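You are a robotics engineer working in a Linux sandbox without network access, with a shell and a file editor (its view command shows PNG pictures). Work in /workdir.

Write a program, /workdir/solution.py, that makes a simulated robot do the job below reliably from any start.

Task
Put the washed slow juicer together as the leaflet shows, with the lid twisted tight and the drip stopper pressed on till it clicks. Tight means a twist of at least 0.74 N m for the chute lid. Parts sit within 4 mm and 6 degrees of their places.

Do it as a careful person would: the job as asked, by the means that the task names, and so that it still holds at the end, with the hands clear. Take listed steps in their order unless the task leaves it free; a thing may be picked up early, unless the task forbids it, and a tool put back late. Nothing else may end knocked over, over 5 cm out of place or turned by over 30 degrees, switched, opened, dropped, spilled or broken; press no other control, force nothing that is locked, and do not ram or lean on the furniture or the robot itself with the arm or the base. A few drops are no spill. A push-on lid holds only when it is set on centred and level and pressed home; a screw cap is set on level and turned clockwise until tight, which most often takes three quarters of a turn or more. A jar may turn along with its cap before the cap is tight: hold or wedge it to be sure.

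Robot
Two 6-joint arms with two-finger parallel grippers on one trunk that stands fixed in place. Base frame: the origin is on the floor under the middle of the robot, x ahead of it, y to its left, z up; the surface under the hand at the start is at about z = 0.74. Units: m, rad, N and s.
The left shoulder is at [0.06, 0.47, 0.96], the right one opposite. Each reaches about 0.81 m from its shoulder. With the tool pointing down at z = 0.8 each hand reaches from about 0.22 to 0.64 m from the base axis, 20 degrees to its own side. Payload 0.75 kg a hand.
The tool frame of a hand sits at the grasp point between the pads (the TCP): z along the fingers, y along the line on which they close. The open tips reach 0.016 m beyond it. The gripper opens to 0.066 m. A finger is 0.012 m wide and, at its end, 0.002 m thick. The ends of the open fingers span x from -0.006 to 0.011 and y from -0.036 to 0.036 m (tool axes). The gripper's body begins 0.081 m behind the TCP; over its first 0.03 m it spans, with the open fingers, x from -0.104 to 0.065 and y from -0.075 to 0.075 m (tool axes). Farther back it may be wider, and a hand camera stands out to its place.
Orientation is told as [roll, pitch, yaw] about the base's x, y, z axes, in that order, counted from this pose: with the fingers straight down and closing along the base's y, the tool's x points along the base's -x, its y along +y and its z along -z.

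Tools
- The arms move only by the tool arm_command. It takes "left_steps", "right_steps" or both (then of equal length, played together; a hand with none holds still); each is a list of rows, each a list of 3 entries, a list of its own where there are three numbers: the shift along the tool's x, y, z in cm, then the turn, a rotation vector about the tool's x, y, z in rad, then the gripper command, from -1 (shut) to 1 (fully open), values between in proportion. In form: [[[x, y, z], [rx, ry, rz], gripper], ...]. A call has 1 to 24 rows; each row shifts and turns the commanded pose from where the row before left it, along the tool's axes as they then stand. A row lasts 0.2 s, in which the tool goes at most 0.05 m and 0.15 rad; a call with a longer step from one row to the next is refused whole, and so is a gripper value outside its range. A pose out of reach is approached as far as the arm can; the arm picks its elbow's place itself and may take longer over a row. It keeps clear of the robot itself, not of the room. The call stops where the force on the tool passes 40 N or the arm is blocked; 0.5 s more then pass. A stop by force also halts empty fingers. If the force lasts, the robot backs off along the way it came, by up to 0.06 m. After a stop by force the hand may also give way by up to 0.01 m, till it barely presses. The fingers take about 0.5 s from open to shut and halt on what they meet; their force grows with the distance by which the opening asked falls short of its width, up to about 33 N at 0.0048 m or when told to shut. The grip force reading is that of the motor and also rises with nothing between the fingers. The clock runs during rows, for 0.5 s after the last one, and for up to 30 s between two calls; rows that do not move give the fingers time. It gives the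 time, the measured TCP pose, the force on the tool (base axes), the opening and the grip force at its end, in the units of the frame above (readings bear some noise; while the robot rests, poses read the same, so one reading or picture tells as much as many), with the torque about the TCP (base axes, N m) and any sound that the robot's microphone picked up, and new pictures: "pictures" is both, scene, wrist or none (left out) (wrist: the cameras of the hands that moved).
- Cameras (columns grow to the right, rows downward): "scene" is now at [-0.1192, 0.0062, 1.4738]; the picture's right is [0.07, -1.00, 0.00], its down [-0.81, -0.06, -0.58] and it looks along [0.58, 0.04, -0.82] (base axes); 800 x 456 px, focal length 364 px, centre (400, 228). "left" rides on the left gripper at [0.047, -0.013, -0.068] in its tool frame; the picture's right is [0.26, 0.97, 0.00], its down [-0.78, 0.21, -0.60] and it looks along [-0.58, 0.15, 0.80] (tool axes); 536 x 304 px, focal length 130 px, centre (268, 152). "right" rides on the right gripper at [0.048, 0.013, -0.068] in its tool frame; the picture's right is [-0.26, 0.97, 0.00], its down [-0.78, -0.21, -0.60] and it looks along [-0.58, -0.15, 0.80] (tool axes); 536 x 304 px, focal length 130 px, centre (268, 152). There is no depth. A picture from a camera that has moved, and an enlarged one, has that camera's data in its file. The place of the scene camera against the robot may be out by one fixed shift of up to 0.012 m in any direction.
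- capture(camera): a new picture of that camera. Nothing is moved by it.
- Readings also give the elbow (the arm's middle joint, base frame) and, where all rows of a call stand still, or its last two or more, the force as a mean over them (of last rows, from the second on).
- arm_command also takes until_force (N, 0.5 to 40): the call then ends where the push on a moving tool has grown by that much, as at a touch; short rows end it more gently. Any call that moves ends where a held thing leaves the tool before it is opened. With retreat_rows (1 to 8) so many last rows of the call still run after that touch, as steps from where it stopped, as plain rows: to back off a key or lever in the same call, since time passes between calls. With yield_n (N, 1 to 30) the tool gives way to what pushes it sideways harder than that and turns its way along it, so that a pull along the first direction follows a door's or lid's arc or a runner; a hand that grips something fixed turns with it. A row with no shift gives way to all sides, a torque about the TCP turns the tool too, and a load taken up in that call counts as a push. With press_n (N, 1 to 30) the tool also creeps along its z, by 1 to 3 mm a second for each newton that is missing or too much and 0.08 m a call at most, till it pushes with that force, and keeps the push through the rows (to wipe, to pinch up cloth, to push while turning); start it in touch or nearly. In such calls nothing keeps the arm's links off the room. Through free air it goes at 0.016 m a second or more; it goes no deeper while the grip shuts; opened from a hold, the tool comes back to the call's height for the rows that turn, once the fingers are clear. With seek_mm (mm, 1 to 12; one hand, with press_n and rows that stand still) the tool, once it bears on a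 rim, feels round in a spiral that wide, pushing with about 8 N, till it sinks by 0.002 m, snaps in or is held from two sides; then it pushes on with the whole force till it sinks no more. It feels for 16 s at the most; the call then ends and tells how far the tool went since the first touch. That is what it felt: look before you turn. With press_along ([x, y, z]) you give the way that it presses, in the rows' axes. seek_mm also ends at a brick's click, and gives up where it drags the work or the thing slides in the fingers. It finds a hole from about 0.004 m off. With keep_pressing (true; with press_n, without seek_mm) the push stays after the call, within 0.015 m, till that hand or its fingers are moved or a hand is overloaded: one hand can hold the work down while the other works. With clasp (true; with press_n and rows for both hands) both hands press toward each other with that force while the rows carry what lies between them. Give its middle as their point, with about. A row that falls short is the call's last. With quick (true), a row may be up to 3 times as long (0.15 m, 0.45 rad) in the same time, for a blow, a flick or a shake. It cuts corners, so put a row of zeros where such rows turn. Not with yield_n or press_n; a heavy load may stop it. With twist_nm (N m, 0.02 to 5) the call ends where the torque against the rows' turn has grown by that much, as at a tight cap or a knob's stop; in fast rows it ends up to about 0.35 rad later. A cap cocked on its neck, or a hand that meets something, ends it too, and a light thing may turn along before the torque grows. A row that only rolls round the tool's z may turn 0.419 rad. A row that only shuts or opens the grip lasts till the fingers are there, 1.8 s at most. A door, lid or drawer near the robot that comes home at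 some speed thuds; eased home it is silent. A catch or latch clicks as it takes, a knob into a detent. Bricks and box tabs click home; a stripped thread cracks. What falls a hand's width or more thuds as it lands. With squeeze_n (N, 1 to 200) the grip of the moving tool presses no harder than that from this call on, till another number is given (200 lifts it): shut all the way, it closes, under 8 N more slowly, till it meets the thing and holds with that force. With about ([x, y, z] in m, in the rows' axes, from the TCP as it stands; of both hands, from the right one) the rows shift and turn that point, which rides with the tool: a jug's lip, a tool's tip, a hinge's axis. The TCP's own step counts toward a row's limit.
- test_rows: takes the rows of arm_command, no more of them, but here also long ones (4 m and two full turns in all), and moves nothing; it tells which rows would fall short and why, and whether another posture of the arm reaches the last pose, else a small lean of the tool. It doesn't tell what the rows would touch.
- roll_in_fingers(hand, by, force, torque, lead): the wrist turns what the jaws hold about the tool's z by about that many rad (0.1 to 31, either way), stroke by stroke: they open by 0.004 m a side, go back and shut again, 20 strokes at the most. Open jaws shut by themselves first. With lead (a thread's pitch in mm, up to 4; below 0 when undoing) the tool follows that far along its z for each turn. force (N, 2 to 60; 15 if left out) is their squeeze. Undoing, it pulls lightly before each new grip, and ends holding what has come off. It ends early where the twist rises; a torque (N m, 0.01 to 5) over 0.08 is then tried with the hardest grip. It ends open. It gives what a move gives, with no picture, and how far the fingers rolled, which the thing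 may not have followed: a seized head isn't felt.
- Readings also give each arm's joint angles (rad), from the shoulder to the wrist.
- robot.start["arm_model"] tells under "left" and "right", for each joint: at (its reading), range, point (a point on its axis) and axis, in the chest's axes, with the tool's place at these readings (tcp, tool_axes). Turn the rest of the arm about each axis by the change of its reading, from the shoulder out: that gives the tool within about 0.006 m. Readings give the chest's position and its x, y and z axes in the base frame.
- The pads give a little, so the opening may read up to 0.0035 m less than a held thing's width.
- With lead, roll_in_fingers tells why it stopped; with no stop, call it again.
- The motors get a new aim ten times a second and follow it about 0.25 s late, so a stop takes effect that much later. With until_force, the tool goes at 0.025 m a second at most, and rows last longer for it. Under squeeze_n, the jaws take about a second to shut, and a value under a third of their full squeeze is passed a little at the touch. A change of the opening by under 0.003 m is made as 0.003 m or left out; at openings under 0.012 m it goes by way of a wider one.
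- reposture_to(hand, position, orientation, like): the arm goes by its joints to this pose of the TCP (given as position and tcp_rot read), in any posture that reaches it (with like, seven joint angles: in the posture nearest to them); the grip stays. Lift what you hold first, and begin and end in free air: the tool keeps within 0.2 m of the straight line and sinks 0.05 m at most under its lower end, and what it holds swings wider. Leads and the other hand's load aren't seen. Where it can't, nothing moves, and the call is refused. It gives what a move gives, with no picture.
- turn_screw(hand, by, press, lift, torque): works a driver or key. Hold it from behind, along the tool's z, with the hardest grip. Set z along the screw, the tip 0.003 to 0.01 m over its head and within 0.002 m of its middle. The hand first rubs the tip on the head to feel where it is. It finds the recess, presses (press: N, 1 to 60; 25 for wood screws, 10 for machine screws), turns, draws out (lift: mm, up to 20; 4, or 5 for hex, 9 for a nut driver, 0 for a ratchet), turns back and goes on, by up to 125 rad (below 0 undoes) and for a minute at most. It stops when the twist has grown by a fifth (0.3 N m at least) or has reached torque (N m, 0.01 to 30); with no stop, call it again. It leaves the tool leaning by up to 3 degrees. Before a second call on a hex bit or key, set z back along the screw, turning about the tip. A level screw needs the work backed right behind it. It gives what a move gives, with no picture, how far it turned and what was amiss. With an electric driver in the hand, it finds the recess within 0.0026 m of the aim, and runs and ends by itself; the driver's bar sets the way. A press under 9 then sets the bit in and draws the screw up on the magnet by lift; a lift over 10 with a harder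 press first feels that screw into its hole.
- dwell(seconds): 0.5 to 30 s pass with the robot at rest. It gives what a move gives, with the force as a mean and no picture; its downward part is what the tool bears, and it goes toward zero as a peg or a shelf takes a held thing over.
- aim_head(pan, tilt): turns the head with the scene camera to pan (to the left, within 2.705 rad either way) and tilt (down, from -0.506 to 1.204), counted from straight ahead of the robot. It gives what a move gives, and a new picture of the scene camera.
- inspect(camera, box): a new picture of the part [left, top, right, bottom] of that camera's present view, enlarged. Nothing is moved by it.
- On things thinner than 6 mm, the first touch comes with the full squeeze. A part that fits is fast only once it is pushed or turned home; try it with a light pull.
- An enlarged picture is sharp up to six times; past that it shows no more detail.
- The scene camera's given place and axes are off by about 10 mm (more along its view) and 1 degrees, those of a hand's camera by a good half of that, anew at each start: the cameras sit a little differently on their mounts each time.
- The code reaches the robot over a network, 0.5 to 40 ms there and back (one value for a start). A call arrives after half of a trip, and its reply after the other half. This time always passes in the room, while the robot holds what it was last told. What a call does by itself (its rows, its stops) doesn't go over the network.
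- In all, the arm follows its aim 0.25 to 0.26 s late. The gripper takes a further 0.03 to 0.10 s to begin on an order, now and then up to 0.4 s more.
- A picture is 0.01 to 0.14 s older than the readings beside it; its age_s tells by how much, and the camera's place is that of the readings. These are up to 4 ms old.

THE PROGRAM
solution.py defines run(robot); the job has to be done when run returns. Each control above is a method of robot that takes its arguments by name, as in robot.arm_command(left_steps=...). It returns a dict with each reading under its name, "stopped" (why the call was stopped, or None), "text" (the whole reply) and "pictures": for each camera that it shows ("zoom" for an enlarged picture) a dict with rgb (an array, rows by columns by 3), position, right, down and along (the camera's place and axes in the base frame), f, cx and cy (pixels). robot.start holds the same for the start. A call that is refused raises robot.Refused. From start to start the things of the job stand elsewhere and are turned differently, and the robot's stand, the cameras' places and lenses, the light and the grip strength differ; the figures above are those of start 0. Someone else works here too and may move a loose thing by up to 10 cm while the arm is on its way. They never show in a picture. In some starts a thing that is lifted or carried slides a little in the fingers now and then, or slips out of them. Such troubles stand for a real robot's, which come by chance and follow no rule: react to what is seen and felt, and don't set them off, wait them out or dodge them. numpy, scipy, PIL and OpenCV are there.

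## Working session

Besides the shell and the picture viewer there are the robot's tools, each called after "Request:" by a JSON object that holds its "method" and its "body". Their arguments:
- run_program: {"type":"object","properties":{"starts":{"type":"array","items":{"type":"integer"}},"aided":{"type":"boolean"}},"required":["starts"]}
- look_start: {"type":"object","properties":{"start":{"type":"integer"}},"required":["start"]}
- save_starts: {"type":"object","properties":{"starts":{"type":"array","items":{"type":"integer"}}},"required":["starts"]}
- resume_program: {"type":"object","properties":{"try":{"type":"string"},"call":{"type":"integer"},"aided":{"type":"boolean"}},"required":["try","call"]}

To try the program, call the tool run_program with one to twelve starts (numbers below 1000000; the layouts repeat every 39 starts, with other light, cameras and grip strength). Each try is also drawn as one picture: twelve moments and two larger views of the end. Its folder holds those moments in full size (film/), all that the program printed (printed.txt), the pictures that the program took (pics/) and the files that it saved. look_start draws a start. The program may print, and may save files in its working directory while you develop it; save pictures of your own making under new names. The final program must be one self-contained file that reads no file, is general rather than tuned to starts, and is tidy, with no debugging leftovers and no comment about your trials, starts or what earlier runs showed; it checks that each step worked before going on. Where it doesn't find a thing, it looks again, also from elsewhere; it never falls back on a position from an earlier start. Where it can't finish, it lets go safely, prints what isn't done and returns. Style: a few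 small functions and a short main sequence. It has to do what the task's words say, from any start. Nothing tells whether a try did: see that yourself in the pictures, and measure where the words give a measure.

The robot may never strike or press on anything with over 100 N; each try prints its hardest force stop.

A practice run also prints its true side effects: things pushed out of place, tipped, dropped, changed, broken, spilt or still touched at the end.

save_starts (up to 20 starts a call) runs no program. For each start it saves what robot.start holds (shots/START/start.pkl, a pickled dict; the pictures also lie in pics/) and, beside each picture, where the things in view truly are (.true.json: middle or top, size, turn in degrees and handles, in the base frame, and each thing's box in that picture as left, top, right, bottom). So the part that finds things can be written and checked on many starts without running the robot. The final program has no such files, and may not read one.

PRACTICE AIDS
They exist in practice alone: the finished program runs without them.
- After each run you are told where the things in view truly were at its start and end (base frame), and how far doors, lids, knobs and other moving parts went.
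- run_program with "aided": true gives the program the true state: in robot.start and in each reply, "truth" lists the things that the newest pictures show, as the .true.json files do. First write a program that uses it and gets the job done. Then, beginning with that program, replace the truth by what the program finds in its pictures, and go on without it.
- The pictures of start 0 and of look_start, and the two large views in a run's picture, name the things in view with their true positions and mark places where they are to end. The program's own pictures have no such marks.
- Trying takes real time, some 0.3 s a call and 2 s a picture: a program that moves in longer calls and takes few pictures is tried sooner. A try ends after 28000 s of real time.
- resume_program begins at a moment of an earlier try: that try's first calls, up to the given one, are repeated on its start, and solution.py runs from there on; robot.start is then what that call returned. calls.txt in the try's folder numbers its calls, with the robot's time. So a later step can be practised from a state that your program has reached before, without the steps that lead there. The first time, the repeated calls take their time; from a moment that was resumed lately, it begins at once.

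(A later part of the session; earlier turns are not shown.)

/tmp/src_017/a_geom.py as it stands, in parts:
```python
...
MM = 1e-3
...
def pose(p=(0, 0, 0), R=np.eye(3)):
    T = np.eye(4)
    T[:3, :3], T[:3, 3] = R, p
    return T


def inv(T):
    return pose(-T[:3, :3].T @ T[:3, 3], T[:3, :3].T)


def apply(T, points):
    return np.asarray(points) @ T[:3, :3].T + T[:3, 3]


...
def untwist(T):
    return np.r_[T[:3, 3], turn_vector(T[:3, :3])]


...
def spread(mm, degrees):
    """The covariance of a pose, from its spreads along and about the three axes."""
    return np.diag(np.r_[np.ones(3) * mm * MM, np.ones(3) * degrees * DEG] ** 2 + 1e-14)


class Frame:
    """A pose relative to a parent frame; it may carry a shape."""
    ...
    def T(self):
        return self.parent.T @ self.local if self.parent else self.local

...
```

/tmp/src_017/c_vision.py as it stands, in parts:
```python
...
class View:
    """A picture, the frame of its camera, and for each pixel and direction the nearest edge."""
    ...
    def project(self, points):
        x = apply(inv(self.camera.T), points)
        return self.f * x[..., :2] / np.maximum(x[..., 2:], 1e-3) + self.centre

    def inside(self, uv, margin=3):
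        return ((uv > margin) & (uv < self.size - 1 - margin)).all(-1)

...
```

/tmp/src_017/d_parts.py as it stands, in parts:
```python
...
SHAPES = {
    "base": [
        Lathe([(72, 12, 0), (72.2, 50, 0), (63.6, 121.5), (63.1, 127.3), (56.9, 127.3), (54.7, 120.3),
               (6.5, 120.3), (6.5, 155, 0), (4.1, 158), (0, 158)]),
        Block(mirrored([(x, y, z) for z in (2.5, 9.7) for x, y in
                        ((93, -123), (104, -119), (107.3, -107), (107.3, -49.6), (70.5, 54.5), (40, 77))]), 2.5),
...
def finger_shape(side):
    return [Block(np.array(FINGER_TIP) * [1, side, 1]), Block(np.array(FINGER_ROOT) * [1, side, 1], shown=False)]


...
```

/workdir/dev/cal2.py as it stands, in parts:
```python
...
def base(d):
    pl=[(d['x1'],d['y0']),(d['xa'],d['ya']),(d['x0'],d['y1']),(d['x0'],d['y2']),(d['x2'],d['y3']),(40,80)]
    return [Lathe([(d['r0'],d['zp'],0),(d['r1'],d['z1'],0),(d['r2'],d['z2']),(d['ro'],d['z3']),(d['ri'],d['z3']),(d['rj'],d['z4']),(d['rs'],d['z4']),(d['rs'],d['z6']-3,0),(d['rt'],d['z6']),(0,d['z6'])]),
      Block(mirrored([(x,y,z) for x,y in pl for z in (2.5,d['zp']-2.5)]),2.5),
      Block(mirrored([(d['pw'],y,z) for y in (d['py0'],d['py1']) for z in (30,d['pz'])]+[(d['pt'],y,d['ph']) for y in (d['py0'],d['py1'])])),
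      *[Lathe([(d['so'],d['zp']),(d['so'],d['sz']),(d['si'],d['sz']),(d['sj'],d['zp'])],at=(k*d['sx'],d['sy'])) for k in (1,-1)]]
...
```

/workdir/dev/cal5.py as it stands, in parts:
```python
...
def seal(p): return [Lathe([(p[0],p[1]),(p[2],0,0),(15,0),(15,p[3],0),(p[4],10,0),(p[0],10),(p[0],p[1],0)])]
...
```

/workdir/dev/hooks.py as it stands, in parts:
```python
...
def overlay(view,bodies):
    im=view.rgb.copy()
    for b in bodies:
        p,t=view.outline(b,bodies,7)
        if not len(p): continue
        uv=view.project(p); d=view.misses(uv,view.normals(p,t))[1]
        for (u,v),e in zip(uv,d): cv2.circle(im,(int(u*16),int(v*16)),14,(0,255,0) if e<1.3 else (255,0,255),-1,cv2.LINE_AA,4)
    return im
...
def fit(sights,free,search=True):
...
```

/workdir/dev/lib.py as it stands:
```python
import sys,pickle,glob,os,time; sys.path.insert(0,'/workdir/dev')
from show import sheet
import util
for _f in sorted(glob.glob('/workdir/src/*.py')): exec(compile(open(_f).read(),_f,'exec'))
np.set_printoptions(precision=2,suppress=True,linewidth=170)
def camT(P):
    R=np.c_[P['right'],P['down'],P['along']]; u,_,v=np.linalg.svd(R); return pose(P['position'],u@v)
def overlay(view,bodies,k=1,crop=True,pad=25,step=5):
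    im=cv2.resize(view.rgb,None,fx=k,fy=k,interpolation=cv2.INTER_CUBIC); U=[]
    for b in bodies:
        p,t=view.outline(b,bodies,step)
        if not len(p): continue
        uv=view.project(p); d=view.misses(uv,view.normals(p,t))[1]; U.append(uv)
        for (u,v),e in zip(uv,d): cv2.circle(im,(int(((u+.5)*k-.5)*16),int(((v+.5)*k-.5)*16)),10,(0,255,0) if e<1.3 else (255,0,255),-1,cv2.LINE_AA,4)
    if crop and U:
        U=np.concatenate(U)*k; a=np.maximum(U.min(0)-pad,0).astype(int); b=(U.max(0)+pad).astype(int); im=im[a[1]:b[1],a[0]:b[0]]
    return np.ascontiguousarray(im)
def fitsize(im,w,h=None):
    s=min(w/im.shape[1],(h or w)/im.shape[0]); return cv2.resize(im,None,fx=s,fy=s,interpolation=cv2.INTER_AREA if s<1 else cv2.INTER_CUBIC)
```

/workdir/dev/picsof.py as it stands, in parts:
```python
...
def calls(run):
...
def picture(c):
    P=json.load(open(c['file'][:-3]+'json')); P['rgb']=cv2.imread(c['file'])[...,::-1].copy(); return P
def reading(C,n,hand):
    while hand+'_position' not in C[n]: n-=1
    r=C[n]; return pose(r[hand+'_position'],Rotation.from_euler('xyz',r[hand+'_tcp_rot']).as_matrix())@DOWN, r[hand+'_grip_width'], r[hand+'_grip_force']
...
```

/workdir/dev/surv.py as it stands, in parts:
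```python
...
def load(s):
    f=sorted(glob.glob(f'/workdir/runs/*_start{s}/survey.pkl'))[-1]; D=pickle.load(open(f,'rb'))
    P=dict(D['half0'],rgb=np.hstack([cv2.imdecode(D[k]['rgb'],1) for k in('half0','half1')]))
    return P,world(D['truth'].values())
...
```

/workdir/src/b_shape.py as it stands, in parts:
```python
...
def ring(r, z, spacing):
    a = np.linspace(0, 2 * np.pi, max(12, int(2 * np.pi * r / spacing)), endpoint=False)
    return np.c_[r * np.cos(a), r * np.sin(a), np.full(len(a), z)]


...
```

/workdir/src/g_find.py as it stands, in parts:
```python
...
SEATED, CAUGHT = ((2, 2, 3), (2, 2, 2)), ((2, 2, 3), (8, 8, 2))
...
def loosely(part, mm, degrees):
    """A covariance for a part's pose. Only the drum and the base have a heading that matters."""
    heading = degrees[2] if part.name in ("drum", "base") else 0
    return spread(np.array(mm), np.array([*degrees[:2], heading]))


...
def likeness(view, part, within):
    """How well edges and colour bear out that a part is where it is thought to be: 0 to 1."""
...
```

```bash
cd /workdir; for r in runs/017_* runs/018_*; do echo -n "$r: "; grep -m4 " fit f:[0-9.]* f:[0-9.]* | hand" $r/log.txt | head -2 | cut -c1-90 | tr '\n' ';'; echo; done; python3 - <<'E'
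import cv2,numpy as np
ims=[cv2.imread('runs/018_start11/fit018.jpg'),cv2.imread('runs/018_start11/fit023.jpg')]
print([i.shape for i in ims])
cv2.imwrite('view/a.png',np.vstack([cv2.resize(i,(1072,608),interpolation=cv2.INTER_CUBIC) for i in ims]))
E
```

```text
runs/017_start0: 20 36s   fit f:0.98 f:0.97 | hand [-6.2  3.3  0.4  0.3  0.1 -0.6] 0.2s;25 42s   fit f:0.96 f:0.98 | hand [ 6.5 -2.7  1.1 -0.1  0.3 -0.3] 0.2s;
runs/017_start1: 20 36s   fit f:0.98 f:0.98 | hand [-8.3  1.4 -3.7  0.   0.1  0.4] 0.1s;25 43s   fit f:0.98 f:0.98 | hand [  3.6   5.9 -12.7   0.3  -0.3   0.4] 0.1s;
runs/017_start16: 20 49s   fit f:1.00 f:0.86 | hand [ 1.9 -0.6 -7.2 -0.2  0.1 -0.1] 0.1s;25 56s   fit f:0.91 f:1.00 | hand [-7.  -4.7 -4.4  0.4 -0.2 -0.2] 0.1s;
runs/017_start3: 19 36s   fit f:1.00 f:0.97 | hand [-5.7 -1.2 -5.7  0.6  0.1  0.5] 0.2s;24 43s   fit f:0.95 f:0.96 | hand [ 0.1 -4.4 -5.4  0.2  0.2  0.2] 0.2s;
runs/017_start7: 20 48s   fit f:0.98 f:1.00 | hand [ 4.5 -3.8  1.9  0.4  0.4 -0. ] 0.2s;25 56s   fit f:0.98 f:0.98 | hand [ 2.3 -0.9 -8.2  0.5 -0.   0.2] 0.1s;
runs/017_start8: 20 36s   fit f:0.84 f:0.89 | hand [-0.  -0.2  4.5  0.2 -0.1  0.3] 0.2s;25 43s   fit f:0.97 f:0.98 | hand [5.9 2.7 9.3 0.3 0.1 0. ] 0.1s;
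runs/018_start1: 20 36s   fit f:1.00 f:0.98 | hand [-8.3  1.3 -3.7  0.   0.1  0.4] 0.1s;25 42s   fit f:1.00 f:0.98 | hand [  3.6   5.9 -12.7   0.3  -0.3   0.4] 0.1s;
runs/018_start10: 20 36s   fit f:1.00 f:0.97 | hand [ 3.2  0.9 -8.6  0.1  0.1 -0.3] 0.1s;25 42s   fit f:0.94 f:0.95 | hand [ 0.8  2.9  4.5  0.2 -0.2  0.6] 0.1s;
runs/018_start11: 18 46s   fit f:0.39 f:0.83 | hand [ 1.1  7.5  3.9 -0.5 -0.1 -0.1] 0.1s;23 52s   fit f:0.93 f:0.93 | hand [-3.9  5.  -8.1  0.1 -0.2  0.3] 0.1s;
runs/018_start12: 20 47s   fit f:1.00 f:0.98 | hand [-1.6  1.9 -2.9 -0.4 -0.1  0.5] 0.1s;25 53s   fit f:0.97 f:1.00 | hand [ 3.1 -1.1  1.8 -0.   0.1 -0.1] 0.1s;
runs/018_start16: 20 46s   fit f:1.00 f:0.83 | hand [ 1.9 -0.6 -7.2 -0.2  0.1 -0.2] 0.1s;25 53s   fit f:0.76 f:1.00 | hand [-7.  -4.8 -4.4  0.3 -0.2 -0.2] 0.1s;
runs/018_start19: 20 35s   fit f:1.00 f:0.81 | hand [ 1.  -0.2 -6.5  0.1  0.2  0.3] 0.1s;25 41s   fit f:0.79 f:0.80 | hand [-1.6 -3.5 -3.   0.2 -0.6  0.1] 0.1s;
runs/018_start3: 19 37s   fit f:1.00 f:0.97 | hand [-5.8 -1.2 -5.7  0.7  0.1  0.5] 0.1s;24 43s   fit f:0.95 f:1.00 | hand [ 0.1 -4.4 -5.4  0.2  0.2  0.2] 0.1s;
runs/018_start4: 20 46s   fit f:1.00 f:0.87 | hand [-2.5  0.  -6.3  0.3  0.2 -0.3] 0.1s;25 53s   fit f:0.97 f:1.00 | hand [-2.1  4.2 -4.3 -0.2 -0.2  0.1] 0.1s;
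runs/018_start7: 20 36s   fit f:1.00 f:0.98 | hand [ 4.5 -3.8  1.9  0.4  0.4 -0. ] 0.1s;25 43s   fit f:0.98 f:1.00 | hand [ 2.3 -0.9 -8.2  0.6 -0.   0.2] 0.1s;
runs/018_start9: 20 37s   fit f:1.00 f:0.89 | hand [-0.7 -6.5  7.1 -0.1 -0.2 -0.3] 0.2s;25 44s   fit f:0.97 f:0.95 | hand [-3.3  6.  -3.   0.2  0.1  0.1] 0.1s;
[(304, 536, 3), (304, 536, 3)]
```

View /workdir/view/a.png

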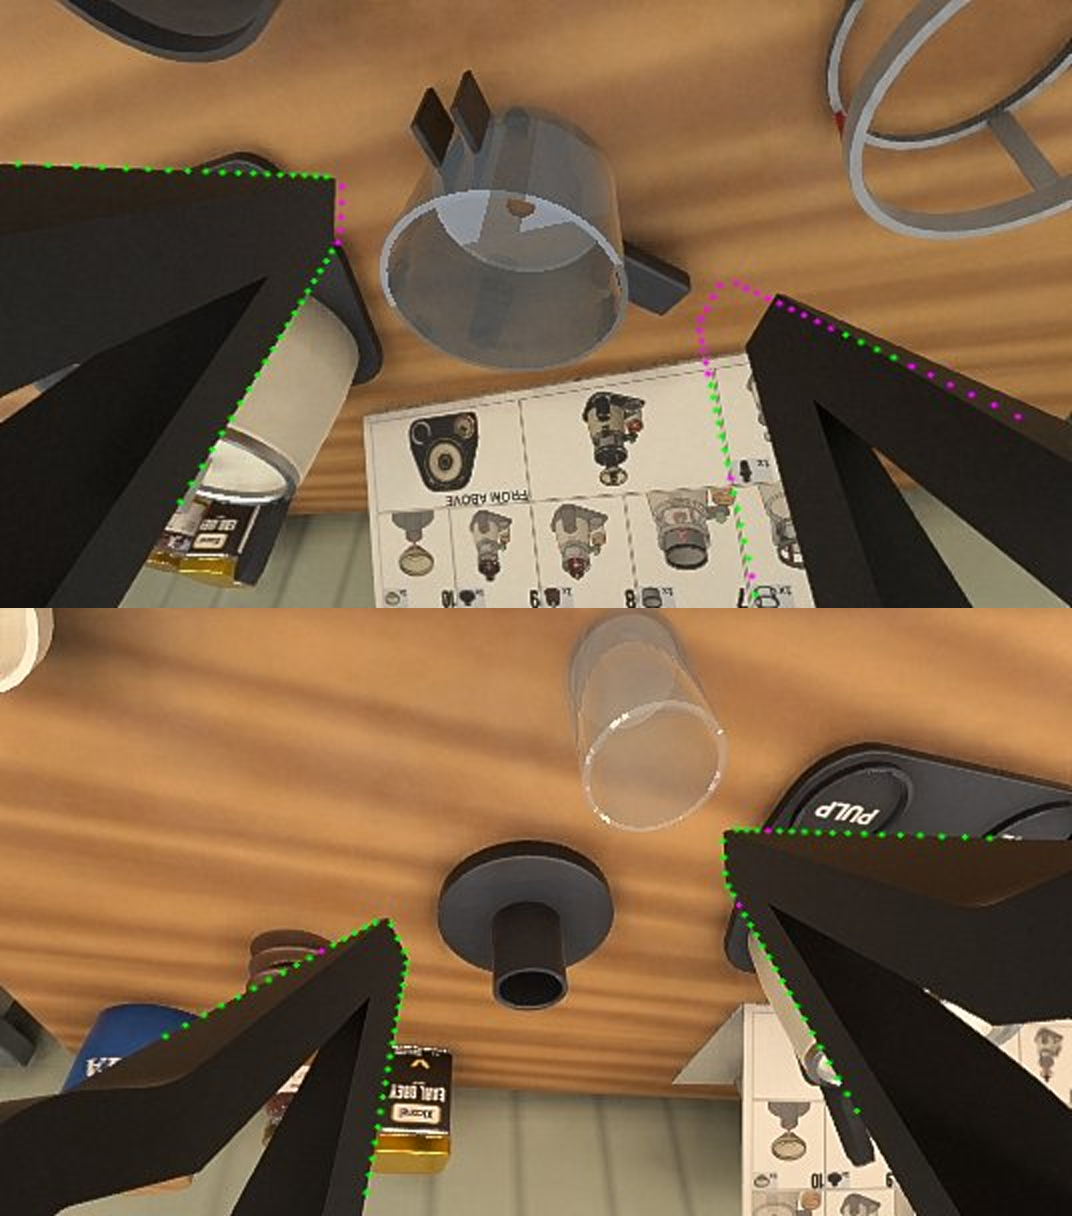

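```bash
cd /workdir/dev; cat > mounttest.py <<'E'
from picsof import *
import types
for run in sorted(glob.glob('/workdir/runs/018_*')):
    run=os.path.basename(run); C=calls(run)
    for hand,side in (('left',1),('right',-1)):
        n=min(k for k in C if C[k]['kind']=='inspect' and "'%s'"%hand in C[k]['args'])
        P=picture(C[n]); T,w,_=reading(C,n,hand)
        H=Frame(T); F=[Frame(pose((0,s*w/2,0)),H,finger_shape(s)) for s in (1,-1)]
        cam=Frame(inv(T)@camT(P),H); given=cam.local; v=View(P,cam); out=[]
        for sp in (5,8):
          sh=[]
          for k in range(8):
            cam.local=given; s=fit([(v,F)],{cam:spread(np.array([sp,sp,sp*1.3]),0.5)})[0]; sh.append((min(s[f] for f in F),untwist(inv(given)@cam.local)[:3]/MM))
          out.append(' '.join('%.0f'%(100*a) for a,_ in sh)+' '+str(max(sh,key=lambda e:e[0])[1].round(1)))
        print(run,hand,' | '.join(out))
E
export OMP_NUM_THREADS=1 OPENBLAS_NUM_THREADS=1; python3 mounttest.py
```

```text
018_start1 left 98 98 98 98 98 98 98 98 [-8.1  1.5 -4. ] | 98 98 98 98 98 98 98 98 [-8.1  1.5 -4. ]
018_start1 right 98 98 98 98 98 98 98 98 [  3.    6.5 -12.6] | 98 98 98 98 98 98 98 98 [  3.1   6.6 -12.6]
018_start10 left 97 97 97 97 97 97 97 97 [ 2.9  1.1 -8.3] | 97 97 97 97 97 97 97 97 [ 2.9  1.1 -8.3]
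018_start10 right 94 94 94 94 94 94 94 94 [0.4 3.1 4.9] | 94 94 94 94 94 94 94 94 [0.4 3.1 4.9]
018_start11 left 9 44 9 44 9 9 9 9 [1.3 7.6 3.7] | 9 9 9 9 9 9 9 9 [-4.   5.2 16.3]
018_start11 right 93 93 93 93 93 93 93 93 [-3.4  5.3 -8.7] | 93 93 93 93 93 93 93 93 [-3.4  5.3 -8.7]
018_start12 left 98 98 98 98 98 98 98 98 [-1.9  2.2 -2.9] | 98 98 98 98 98 98 98 98 [-1.9  2.2 -2.9]
018_start12 right 97 97 97 97 97 97 97 97 [ 3.6 -1.4  1. ] | 97 97 97 97 97 97 97 97 [ 3.6 -1.4  1. ]
018_start16 left 83 83 83 83 83 83 83 83 [ 2.2 -0.5 -7.1] | 83 83 83 83 83 83 83 83 [ 2.2 -0.5 -7.1]
018_start16 right 76 76 76 76 76 76 76 76 [-6.3 -4.8 -5.3] | 76 76 76 76 76 76 76 76 [-6.4 -4.9 -5.3]
018_start19 left 85 85 85 85 85 85 85 85 [ 0.9 -0.6 -6.7] | 83 83 83 83 83 83 83 83 [ 1.  -0.6 -6.7]
018_start19 right 79 79 79 79 79 79 79 79 [-1.4 -3.6 -3.9] | 91 91 91 91 91 91 91 91 [ -3.1   2.8 -23.4]
018_start3 left 97 97 97 97 97 97 97 97 [-5.5 -1.3 -5.8] | 97 97 97 97 97 97 97 97 [-5.5 -1.3 -5.8]
018_start3 right 95 95 95 95 95 95 95 95 [ 0.6 -3.5 -5.4] | 95 95 95 95 95 95 95 95 [ 0.6 -3.5 -5.4]
018_start4 left 87 87 87 87 87 87 87 87 [-2.5  0.1 -6.4] | 87 87 87 87 87 87 87 87 [-2.5  0.1 -6.4]
018_start4 right 97 97 97 97 97 97 97 97 [-2.2  3.8 -4.2] | 97 97 97 97 97 97 97 97 [-2.2  3.8 -4.2]
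018_start7 left 98 98 98 98 98 98 98 98 [ 4.8 -3.9  2.1] | 98 98 98 98 98 98 98 98 [ 4.9 -3.9  2.1]
018_start7 right 98 98 98 98 98 98 98 98 [ 3.1 -0.6 -8.4] | 98 98 98 98 98 98 98 98 [ 3.2 -0.6 -8.4]
018_start9 left 89 89 89 89 89 89 89 89 [-0.4 -6.3  6.8] | 89 89 89 89 89 89 89 89 [-0.5 -6.3  6.8]
018_start9 right 95 95 95 95 95 95 95 95 [-3.1  5.5 -4.3] | 95 95 95 95 95 95 95 95 [-3.2  5.6 -4.3]
```

```bash
cd /workdir/dev; cat > mounttest2.py <<'E'
from picsof import *
ims=[]
for run,hand in (('11','left'),('19','right'),('19','left'),('16','left'),('16','right'),('4','left')):
        run='018_start'+run; C=calls(run)
        n=min(k for k in C if C[k]['kind']=='inspect' and "'%s'"%hand in C[k]['args'])
        P=picture(C[n]); T,w,_=reading(C,n,hand)
        H=Frame(T); F=[Frame(pose((0,s*w/2,0)),H,finger_shape(s)) for s in (1,-1)]
        cam=Frame(inv(T)@camT(P),H); given=cam.local; v=View(P,cam); sh=[]
        for dz in range(-40,41,8):
            cam.local=given@pose((0,0,dz*MM)); s=fit([(v,F)],{cam:spread(np.array([6,6,5]),0.5)})[0]; sh.append((sum(s[f] for f in F)/2,cam.local))
        print(run,hand,w,' | '.join('%.2f %s'%(a,(untwist(inv(given)@b)[:3]/MM).round()) for a,b in sh))
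        cam.local=max(sh,key=lambda e:e[0])[1]; ims.append(overlay(v,F,1.2,False))
cv2.imwrite('/workdir/view/a.png',np.vstack([np.hstack(ims[i:i+2]) for i in (0,2,4)])[...,::-1])
E
export OMP_NUM_THREADS=1 OPENBLAS_NUM_THREADS=1; python3 mounttest2.py
```

```text
018_start11 left 0.066 0.34 [  9.  -3. -42.] | 0.39 [  9.  -8. -36.] | 0.48 [ 10. -12. -31.] | 0.44 [-12.   9. -11.] | 0.56 [-10.   8.  -4.] | 0.62 [1. 8. 4.] | 0.98 [-3.  3. 16.] | 0.98 [-3.  3. 16.] | 0.98 [-3.  3. 16.] | 0.98 [-3.  3. 16.] | 0.83 [-4. -4. 35.]
018_start19 right 0.066 0.64 [ -1.   4. -35.] | 0.93 [ -3.   3. -23.] | 0.93 [ -3.   3. -23.] | 0.93 [ -3.   3. -23.] | 0.94 [ -3.   3. -23.] | 0.79 [-1. -4. -4.] | 0.50 [-2. -2. -6.] | 0.35 [ 3. -6. 10.] | 0.19 [ 3. -8. 20.] | 0.36 [ -4. -13.  30.] | 0.04 [-10.  -5.  39.]
018_start19 left 0.066 0.58 [ -7.   4. -38.] | 0.59 [ -7.   3. -37.] | 0.52 [  5.   3. -21.] | 0.92 [ 1. -1. -7.] | 0.92 [ 1. -1. -7.] | 0.93 [ 1. -1. -7.] | 0.92 [ 1. -1. -7.] | 0.83 [-1. -7. 12.] | 0.45 [-0. -4. 10.] | 0.47 [ 6. -9. 31.] | 0.40 [ 7. -9. 35.]
018_start16 left 0.0659 0.52 [ -5.   4. -37.] | 0.53 [ -5.   3. -37.] | 0.74 [  4.   2. -14.] | 0.92 [ 2. -0. -7.] | 0.92 [ 2. -0. -7.] | 0.92 [ 2. -0. -7.] | 0.92 [ 2. -0. -7.] | 0.80 [ 1. -6. 12.] | 0.45 [ 1. -4. 10.] | 0.49 [ 5. -8. 24.] | 0.21 [ 7. -7. 31.]
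018_start16 right 0.0659 0.49 [  0.  -2. -37.] | 0.55 [ -1.  -2. -30.] | 0.55 [ -1.  -3. -30.] | 0.88 [-6. -5. -5.] | 0.88 [-6. -5. -5.] | 0.88 [-6. -5. -5.] | 0.80 [-9. -6.  3.] | 0.67 [-8. -6.  2.] | 0.42 [-5. -8. 10.] | 0.27 [ 7. -3. 28.] | 0.26 [10. -5. 36.]
018_start4 left 0.0661 0.62 [-12.   4. -41.] | 0.53 [  3.   6. -28.] | 0.57 [  2.   4. -23.] | 0.94 [-2.  0. -6.] | 0.94 [-3.  0. -6.] | 0.94 [-3.  0. -6.] | 0.94 [-3.  0. -6.] | 0.83 [-4. -6. 13.] | 0.50 [ 0. -8. 23.] | 0.52 [ 7. -5. 26.] | 0.48 [ 5. -9. 35.]
```

View /workdir/view/a.png

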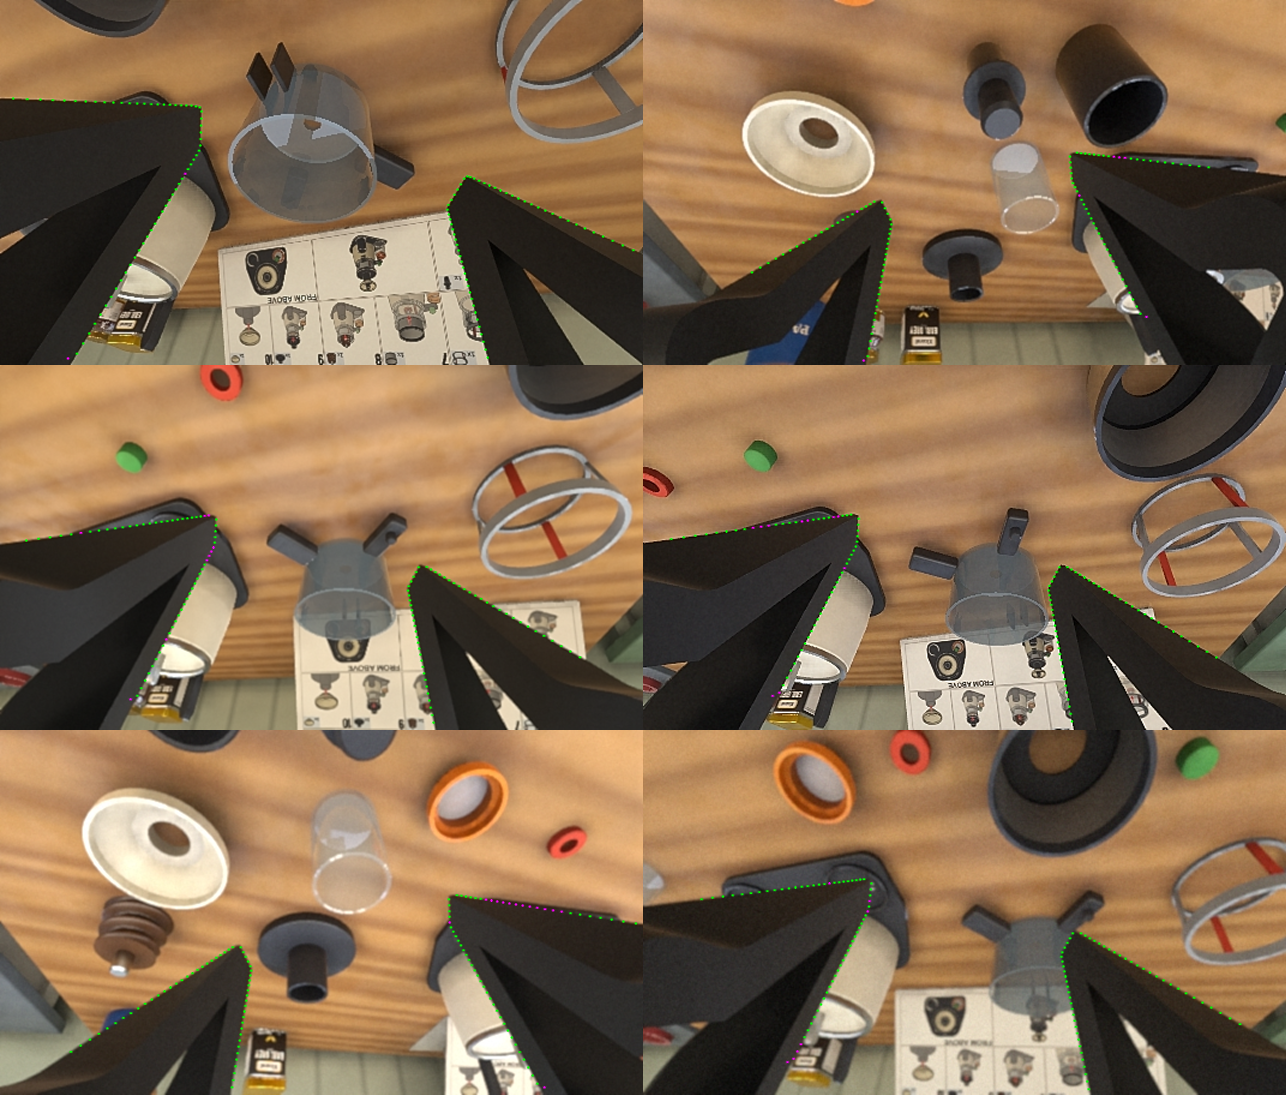

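```bash
cd /workdir; awk '/STATE seal/{f=1} /STATE stopper/{f=0} f' runs/018_start12/log.txt | grep -v "^[0-9]* [0-9]*s       base\|drum 5\|drum 4" | cut -c1-200 | head -75
```

```text
77 105s STATE seal {'arm_command': '27:104s', 'aim_head': '1:5s', 'inspectscene': '34:100s', 'inspectleft': '13:23s', 'inspectright': '2:3s'} cpu 57 mem 221812
77 105s - clear_hands  0.0s
80 105s   fit base:0.80 drum:0.75 | base [-0.  0.  0. -0.  0.  0.] drum [-0.1  0.1 -0.1 -0.   0.1  0. ] 0.3s
80 105s - take_stock seal misfit [ 272.5 -125.5    0. ] | true 289 137 z0..10 t0 y-178 | base base 468.0 -51.4 z0.0 t0.0 y-90 true 464 -49 z0..182 t0 y-90 1.6s
80 105s PLAN seal right lean 22 flip 0 pinch 0 cost 14.1 drop 32 17.8s
80 105s - plan_part  17.9s
84 133s   fit seal:0.91 | hand [-2.2 -3.7  0.3  0.1 -0.1  0. ] seal [-0. -0.  0.  0. -0. -0.] 0.2s
84 133s       seal 292.6 135.2 z0.0 t0.0 y-0 | true 289 137 z0..10 t0 y-178
86 133s   fit seal:0.89 | hand [-0.  -0.1  0.1 -0.   0.1  0. ] seal [-0.  0.  0.  0. -0. -0.] 0.2s
86 133s       seal 292.6 135.2 z0.0 t0.0 y-0 | true 289 137 z0..10 t0 y-178
87 135s   glide r x1 miss [-2.9  1.6  3. ] 0.6deg F [ -5.7 -13.8   1.9] Mz -0.06 w50.0
89 135s   fit seal:0.92 | hand [-0.1 -0.  -0.1 -0.   0.1  0. ] seal [-0.1  0.  -0.   0.  -0.   0. ] 0.2s
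89 135s       seal 292.5 135.2 z0.0 t0.0 y0 | true 289 137 z0..10 t0 y-178
90 137s   glide r x1 miss [0.4 1.2 1.3] 0.6deg F [ -6.  -18.3   4.6] Mz 0.08 w50.0
91 137s   trim r x1 miss [-0.4 -0.5 -0.7] 0.4deg F [ -6.  -16.3   2.7] Mz 0.12 w50.0
92 140s - grasp w25.4 g4.8 0.0s
93 142s   glide r x1 miss [-0.7  1.2  7.1] 0.8deg F [ 1.5  2.5 -5.2] Mz 0.09 w25.4
95 142s   fit seal:0.65 | hand [0. 0. 0. 0. 0. 0.] seal [ 2.1  3.4 -0.   2.2  0.9  0. ] 0.2s
95 142s       seal 295.4 137.0 z32.9 t1.6 y-0 | true 291 137 z34..45 t0 y-177
95 142s - pick_up  2.3s
98 146s   fit seal:0.54 base:0.64 drum:0.76 f:0.69 | hand [-0.7  0.4 -0.7 -0.3 -0.4 -0. ] seal [-0.  -0.   0.   0.5  0.5 -0. ] 0.6s
98 146s       seal 485.6 -77.9 z212.7 t2.0 y5 | true 482 -76 z213..224 t1 y-172
98 146s   fit seal:0.63 base:0.64 drum:0.76 f:0.66 | hand [-0.7  0.3 -0.7 -0.3 -0.4 -0. ] seal [-1.6 -1.1  1.6  0.5  2.6 -0. ] 0.6s
98 146s       seal 484.3 -79.1 z214.3 t3.8 y5 | true 482 -76 z213..224 t1 y-172
98 146s - line_up seal (88, 25, 6) misfit [28.3 88.8  3.8] 1.7s
99 150s   glide r x1 miss [0.7 0.6 0.3] 0.4deg F [-1.6 -3.   2.5] Mz 0.07 w25.4
101 150s   fit seal:0.56 base:0.61 drum:0.74 f:0.66 | hand [ 0.2  0.4  0.2 -0.1  0.  -0. ] seal [ 0.2  0.2 -0.2  0.2  0.  -0. ] 0.6s
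101 150s       seal 487.6 -57.5 z180.7 t0.4 y6 | true 485 -55 z179..192 t4 y-171
101 150s - line_up seal (56, 6, 4) misfit [ 6.8 55.2  0.4] 0.9s
102 152s   glide r x1 miss [-0.4 -0.6 -2.3] 0.7deg F [-7.6 -7.6  0.2] Mz 0.13 w25.4
104 152s   fit seal:0.54 base:0.60 drum:0.73 f:0.75 | hand [ 0.   0.2 -0.2  0.   0.   0.1] seal [ 0.   0.1 -0.1  0.2 -0.1 -0. ] 0.6s
104 152s       seal 491.3 -50.8 z163.9 t0.7 y6 | true 489 -48 z162..176 t5 y-171
104 152s   fit seal:0.54 base:0.60 drum:0.73 f:0.77 | hand [ 0.   0.2 -0.2  0.   0.   0.1] seal [ 1.6  1.3 -1.7  1.4 -1.4  0. ] 0.5s
104 152s       seal 492.7 -49.5 z162.3 t2.5 y6 | true 489 -48 z162..176 t5 y-171
104 152s TROUBLE in line_up Trouble the seal is not seen in the fingers
107 155s   fit seal:0.59 base:0.62 drum:0.72 f:0.86 | hand [-0.2  0.2 -0.1  0.1  0.   0.1] seal [-0.1 -0.1  0.1  0.   0.1 -0. ] 0.5s
107 155s       seal 491.5 -50.4 z164.0 t0.5 y6 | true 489 -48 z162..175 t5 y-171
108 157s   glide r x1 miss [ 1.1 -0.   0.7] 0.4deg F [-11.9 -11.7  -4.9] Mz 0.1 w25.4
108 157s TROUBLE in put_aside Trouble the right arm finds no free way
111 171s   fit seal:0.59 base:0.64 drum:0.80 f:0.79 | hand [-0.2 -0.2  0.  -0.  -0.1 -0. ] seal [-0.1 -0.1  0.2  0.   0.7 -0. ] 0.4s
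111 171s       seal 491.7 -50.0 z224.1 t0.6 y7 | true 489 -47 z222..235 t5 y-171
112 174s   glide r x1 miss [-0.3 -0.4  0.7] 0.2deg F [-14.3 -12.4  -6.7] Mz 0.06 w25.4
112 174s TROUBLE in put_aside Trouble the right arm finds no free way
115 190s   fit seal:0.64 base:0.73 drum:0.94 f:0.78 | hand [-0.1  0.   0.   0.1  0.1  0.1] seal [-0.1  0.   0.   0.2  0.2 -0. ] 0.4s
115 190s       seal 489.0 -52.8 z282.7 t0.8 y7 | true 486 -50 z280..294 t5 y-170
116 192s   glide r x1 miss [0.4 0.6 1.2] 0.2deg F [-0.7 -2.  -5.6] Mz 0.06 w25.4
120 216s   fit seal:0.60 pot:0.98 siev:0.00 f:0.98 | hand [-0.9 -0.6  1.  -0.  -0.1  0.1] seal [-0.1 -0.2 -0.1 -0.4 -0.9  0. ] 0.5s
120 216s       seal 411.2 -222.0 z30.7 t0.8 y-162 | true 407 -219 z29..43 t5 y21
121 219s   glide r x1 miss [ 0.1  0.6 -0.9] 0.3deg F [-8.8 -7.9  6.3] Mz 0.07 w25.4
124 222s   glide r x1 miss [2.1 0.9 4.8] 0.7deg F [-1.4 -0.9 -5.7] Mz -0.05 w33.5
124 222s - put_aside  17.5s
125 227s - clear_hands  18.2s
128 227s   fit base:0.79 drum:0.74 | base [-0. -0.  0. -0.  0.  0.] drum [-0.1  0.1 -0.2  0.  -0.1 -0.2] 0.6s
128 227s - take_stock seal misfit [ 187.9 -125.8    1. ] | true 406 -219 z0..10 t0 y21 | base base 468.0 -51.4 z0.0 t0.0 y-90 true 464 -49 z0..182 t0 y-90 2.2s
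128 227s PLAN seal right lean 14 flip 0 pinch 0 cost 10.8 drop 25 18.7s
128 227s - plan_part  18.8s
131 252s   fit seal:0.92 pot:0.98 base:0.00 f:0.45 f:0.98 | hand [-0.5  0.   0.5  0.   0.1 -0. ] seal [ 0.9  0.2 -1.1  0.6  0.6  0. ] 0.8s
131 252s       seal 409.2 -221.5 z-1.3 t0.6 y-163 | true 406 -219 z0..10 t0 y21
133 252s   fit seal:0.92 pot:0.97 base:0.00 f:0.40 f:0.98 | hand [ 0.3  0.2  0.  -0.1  0.1  0. ] seal [-0.  -0.   0.1  0.2  0.4  0. ] 0.6s
133 252s       seal 409.1 -221.4 z-1.2 t0.7 y-163 | true 406 -219 z0..10 t0 y21
134 256s   glide r x1 miss [-2.4  1.1 -0.8] 0.2deg F [1.  1.5 2.9] Mz 0.04 w50.5
138 259s   trim r x4 miss [ 0.2  0.6 -0.5] 0.9deg F [-1.2 -0.3  0. ] Mz -0.07 w50.5
139 262s - grasp w26.8 g6.8 0.0s
140 263s   glide r x1 miss [ 0.4 -0.   0.8] 0.3deg F [-0.7  0.2 -4. ] Mz -0.02 w26.4
142 263s   fit seal:0.53 pot:0.97 f:0.93 | hand [-0.5 -0.1  0.3  0.   0.  -0.1] seal [-1.1  0.2  0.9  1.8  2.1 -0. ] 0.4s
142 263s       seal 409.3 -221.6 z38.7 t3.1 y-163 | true 405 -218 z40..50 t0 y21
142 263s   fit seal:0.59 pot:0.97 f:0.98 | hand [-0.5 -0.1  0.4  0.  -0.  -0.1] seal [ 3.8  2.1 -3.8  2.5 -2.  -0. ] 0.6s
142 263s       seal 405.5 -224.7 z33.9 t3.7 y-163 | true 405 -218 z40..50 t0 y21
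142 263s - pick_up  4.3s
146 272s   fit seal:0.65 base:0.67 drum:0.75 f:1.00 f:0.55 | hand [-0.1  0.5 -0.9 -0.2  0.2  0. ] seal [ 0.  -0.1  0.  -0.2 -0.3  0. ] 1.0s
146 272s       seal 467.0 -59.9 z211.4 t1.0 y-18 | true 459 -58 z214..228 t5 y165
146 272s - line_up seal (88, 25, 6) misfit [25.5 85.9  1. ] 1.6s
147 276s   glide r x1 miss [-2.4 -1.3 -7.8] 1.5deg F [2.9 2.3 3.6] Mz -0.14 w26.4
149 276s   fit seal:0.67 base:0.71 drum:0.74 f:0.94 f:0.50 | hand [ 0.2 -0.   0.1  0.   0.   0.1] seal [ 0.1  0.1 -0.2  0.1 -0.2 -0. ] 0.7s
149 276s       seal 488.4 -52.7 z189.0 t1.6 y-19 | true 481 -51 z193..205 t3 y165
```

```bash
cd /workdir; for s in 9 10 19 4 1 3 7 12 16; do echo "== $s"; awk '/STATE seal/{f=1} /STATE stopper/{f=0} f' runs/018_start$s/log.txt | grep -A1 "fit seal:[0-9.]* | seal" | grep -v "^--" | cut -c1-110 | paste - - | awk '{print $1,$4,$16,$17,$18,$19,$22,$23,$24,$25,$26,$27}' | head -6; done
```

```text
== 9
132 seal:0.06 160s seal 541.1 -1.1 y-95 | true 501 20 z126..136
134 seal:0.51 160s seal 541.2 -3.2 y-95 | true 501 20 z126..136
135 seal:0.64 160s seal 542.1 -2.8 y-94 | true 501 20 z126..136
146 seal:0.06 178s seal 541.3 -1.1 y-95 | true 501 20 z126..136
148 seal:0.58 148 178s seal 544.6 t42.8 y-96 | true 501 20
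== 10
146 seal:0.20 146 165s seal 548.7 t0.2 y-99 | true 510 11
148 seal:0.60 165s seal 551.4 4.4 y-99 | true 510 11 z126..136
== 19
147 seal:0.11 158s seal 599.0 42.3 y-84 | true 563 40 z126..136
149 seal:0.73 158s seal 598.7 40.1 y-84 | true 563 40 z126..136
== 4
149 seal:0.02 149 194s seal 574.9 t0.0 y-89 | true 546 76
151 seal:0.55 194s seal 576.7 53.5 y-88 | true 546 76 z126..136
162 seal:0.02 211s seal 574.8 54.3 y-89 | true 546 76 z126..136
164 seal:0.52 211s seal 576.7 53.7 y-88 | true 546 76 z126..136
165 seal:0.55 211s seal 576.9 54.5 y-88 | true 546 76 z126..136
176 seal:0.04 176 228s seal 574.7 t0.1 y-89 | true 546 76
== 1
140 seal:0.07 140 160s seal 495.1 t0.3 y-90 | true 481 -6
142 seal:0.28 160s seal 491.7 -14.2 y-90 | true 481 -6 z126..136
143 seal:0.42 160s seal 496.5 -14.6 y-90 | true 481 -6 z126..136
144 seal:0.41 160s seal 496.1 -14.4 y-90 | true 481 -6 z126..136
189 seal:0.07 189 255s seal 495.1 t0.3 y-90 | true 481 -6
191 seal:0.26 255s seal 491.7 -14.2 y-90 | true 481 -6 z126..136
== 3
== 7
== 12
== 16
```

```bash
cd /workdir/dev; cat > sealcol.py <<'E'
from picsof import *
ims=[]
for s in (3,7,12,16,9,10,19,4,1):
    run=f'018_start{s}'
    try: S=pickle.load(open(f'/workdir/runs/{run}/state_stopper.pkl','rb'))
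    except Exception as e: print(s,'no state'); continue
    C=calls(run); head=Frame(S['head']); base=Frame(S['parts']['base'],shape=SHAPES['base'],name='base'); drum=Frame(S['parts']['drum'],shape=SHAPES['drum'],name='drum')
    for n in sorted((k for k in C if C[k]['kind']=='inspect' and 'scene' in C[k]['args'] and k<=S['n']),reverse=True)[:1]:
        v=View(picture(C[n]),head,[base,drum]); seal=Frame(base.T@pose((0,0,.1255)),shape=SHAPES['seal'],name='seal')
        sh=fit([(v,[seal])],{seal:loosely(seal,*SEATED)})[0][seal]
        uv=v.project(apply(seal.T,ring(.0115,.01,.003))); u,w=uv[v.inside(uv)].astype(int).T
        print(s,n,'share %.2f like %.2f'%(sh,likeness(v,seal,2)),np.median(v.rgb[w,u],0),S['truth']['seal']['centre'],S['truth']['seal']['tilt'])
        c=v.project(seal.p).astype(int); im=overlay(v,[seal],1,False); im=np.pad(im,((150,150),(150,150),(0,0)))[c[1]+50:c[1]+230,c[0]+50:c[0]+250]; ims.append(cv2.resize(im,None,fx=1.5,fy=1.5))
while len(ims)%4: ims.append(ims[0]*0)
cv2.imwrite('/workdir/view/a.png',np.vstack([np.hstack(ims[i:i+4]) for i in range(0,len(ims),4)])[...,::-1])
E
export OMP_NUM_THREADS=1 OPENBLAS_NUM_THREADS=1; python3 sealcol.py
```

```text
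3 118 share 0.84 like 0.03 [92.5 74.  68. ] [0.492, 0.036, 0.871] 0
7 147 share 0.84 like 0.02 [129.  105.5 102. ] [0.483, 0.011, 0.871] 0
12 232 share 0.88 like 0.03 [121.  96.  90.] [0.488, -0.049, 0.871] 0
16 131 share 0.10 like 0.00 [94.5 91.  88.5] [0.592, 0.022, 0.895] 44
9 155 share 0.06 like 0.00 [91.5 91.  88. ] [0.501, 0.02, 0.871] 180
10 155 share 0.12 like 0.00 [108.5 102.  100. ] [0.51, 0.011, 0.871] 180
19 156 share 0.00 like 0.00 [93. 94. 91.] [0.563, 0.04, 0.871] 180
4 no state
1 no state
```

View /workdir/view/a.png

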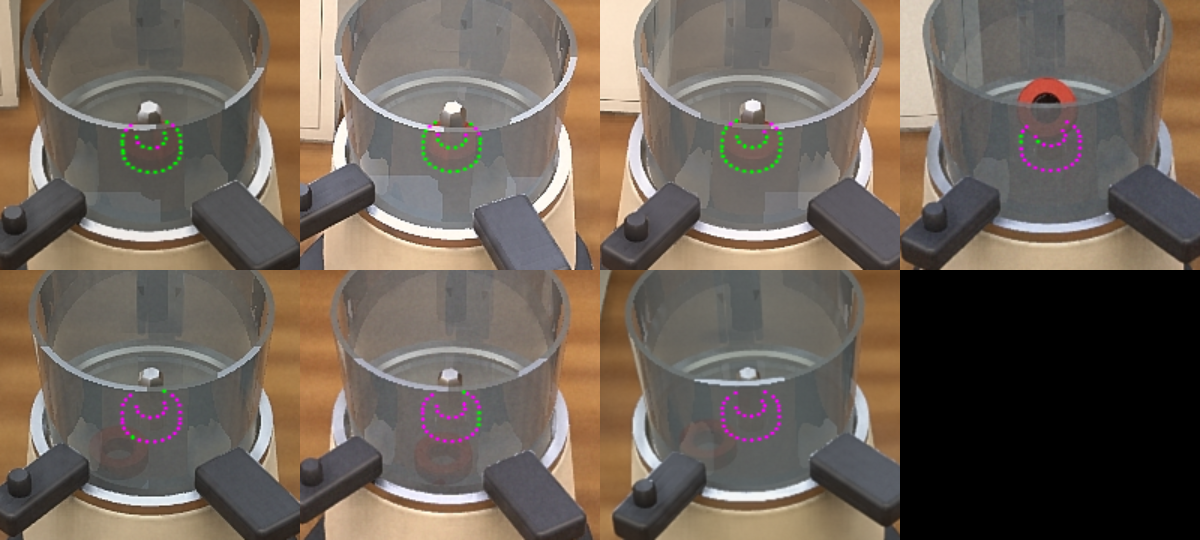

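```bash
cd /workdir; grep -A3 "^149 " runs/018_start19/log.txt | cut -c1-200|head -5;  grep "^135 " runs/018_start9/log.txt | cut -c1-200; grep "^148 " runs/018_start10/log.txt | cut -c1-200; python3 - <<'E'
import cv2,numpy as np
ims=[cv2.imread(f) for f in ('runs/018_start19/fit149.jpg','runs/018_start9/fit135.jpg','runs/018_start10/fit148.jpg')]
cv2.imwrite('view/a.png',np.hstack([cv2.resize(i,(i.shape[1]*400//i.shape[0],400)) for i in ims]))
E
```

```text
149 158s   fit seal:0.73 | seal [-0.2 -0.   0.   3.3  1.  -0. ] 0.1s
149 158s       seal 598.7 40.1 z156.9 t39.7 y-84 | true 563 40 z126..136 t180 y-90
150 158s   fit base:0.76 drum:0.70 | base [-0.1 -0.1 -0.   0.   0.   0. ] drum [ 0.  -0.5 -0.3  0.   0.1  0.2] 0.3s
150 158s       base 575.9 39.7 z0.0 t0.0 y-84 | true 563 16 z0..182 t0 y-85
150 158s       drum 588.5 38.3 z121.4 t0.2 y-83 | true 577 15 z120..200 t0 y-84
135 160s   fit seal:0.64 | seal [-0.6 -0.   0.3 -8.  -3.   0. ] 0.1s
135 160s       seal 542.1 -2.8 z153.4 t36.7 y-94 | true 501 20 z126..136 t180 y-105
148 165s   fit seal:0.60 | seal [-0.1  0.  -0.2  0.1  1.4 -0. ] 0.1s
148 165s       seal 551.4 4.4 z150.7 t42.9 y-99 | true 510 11 z126..136 t180 y127
```

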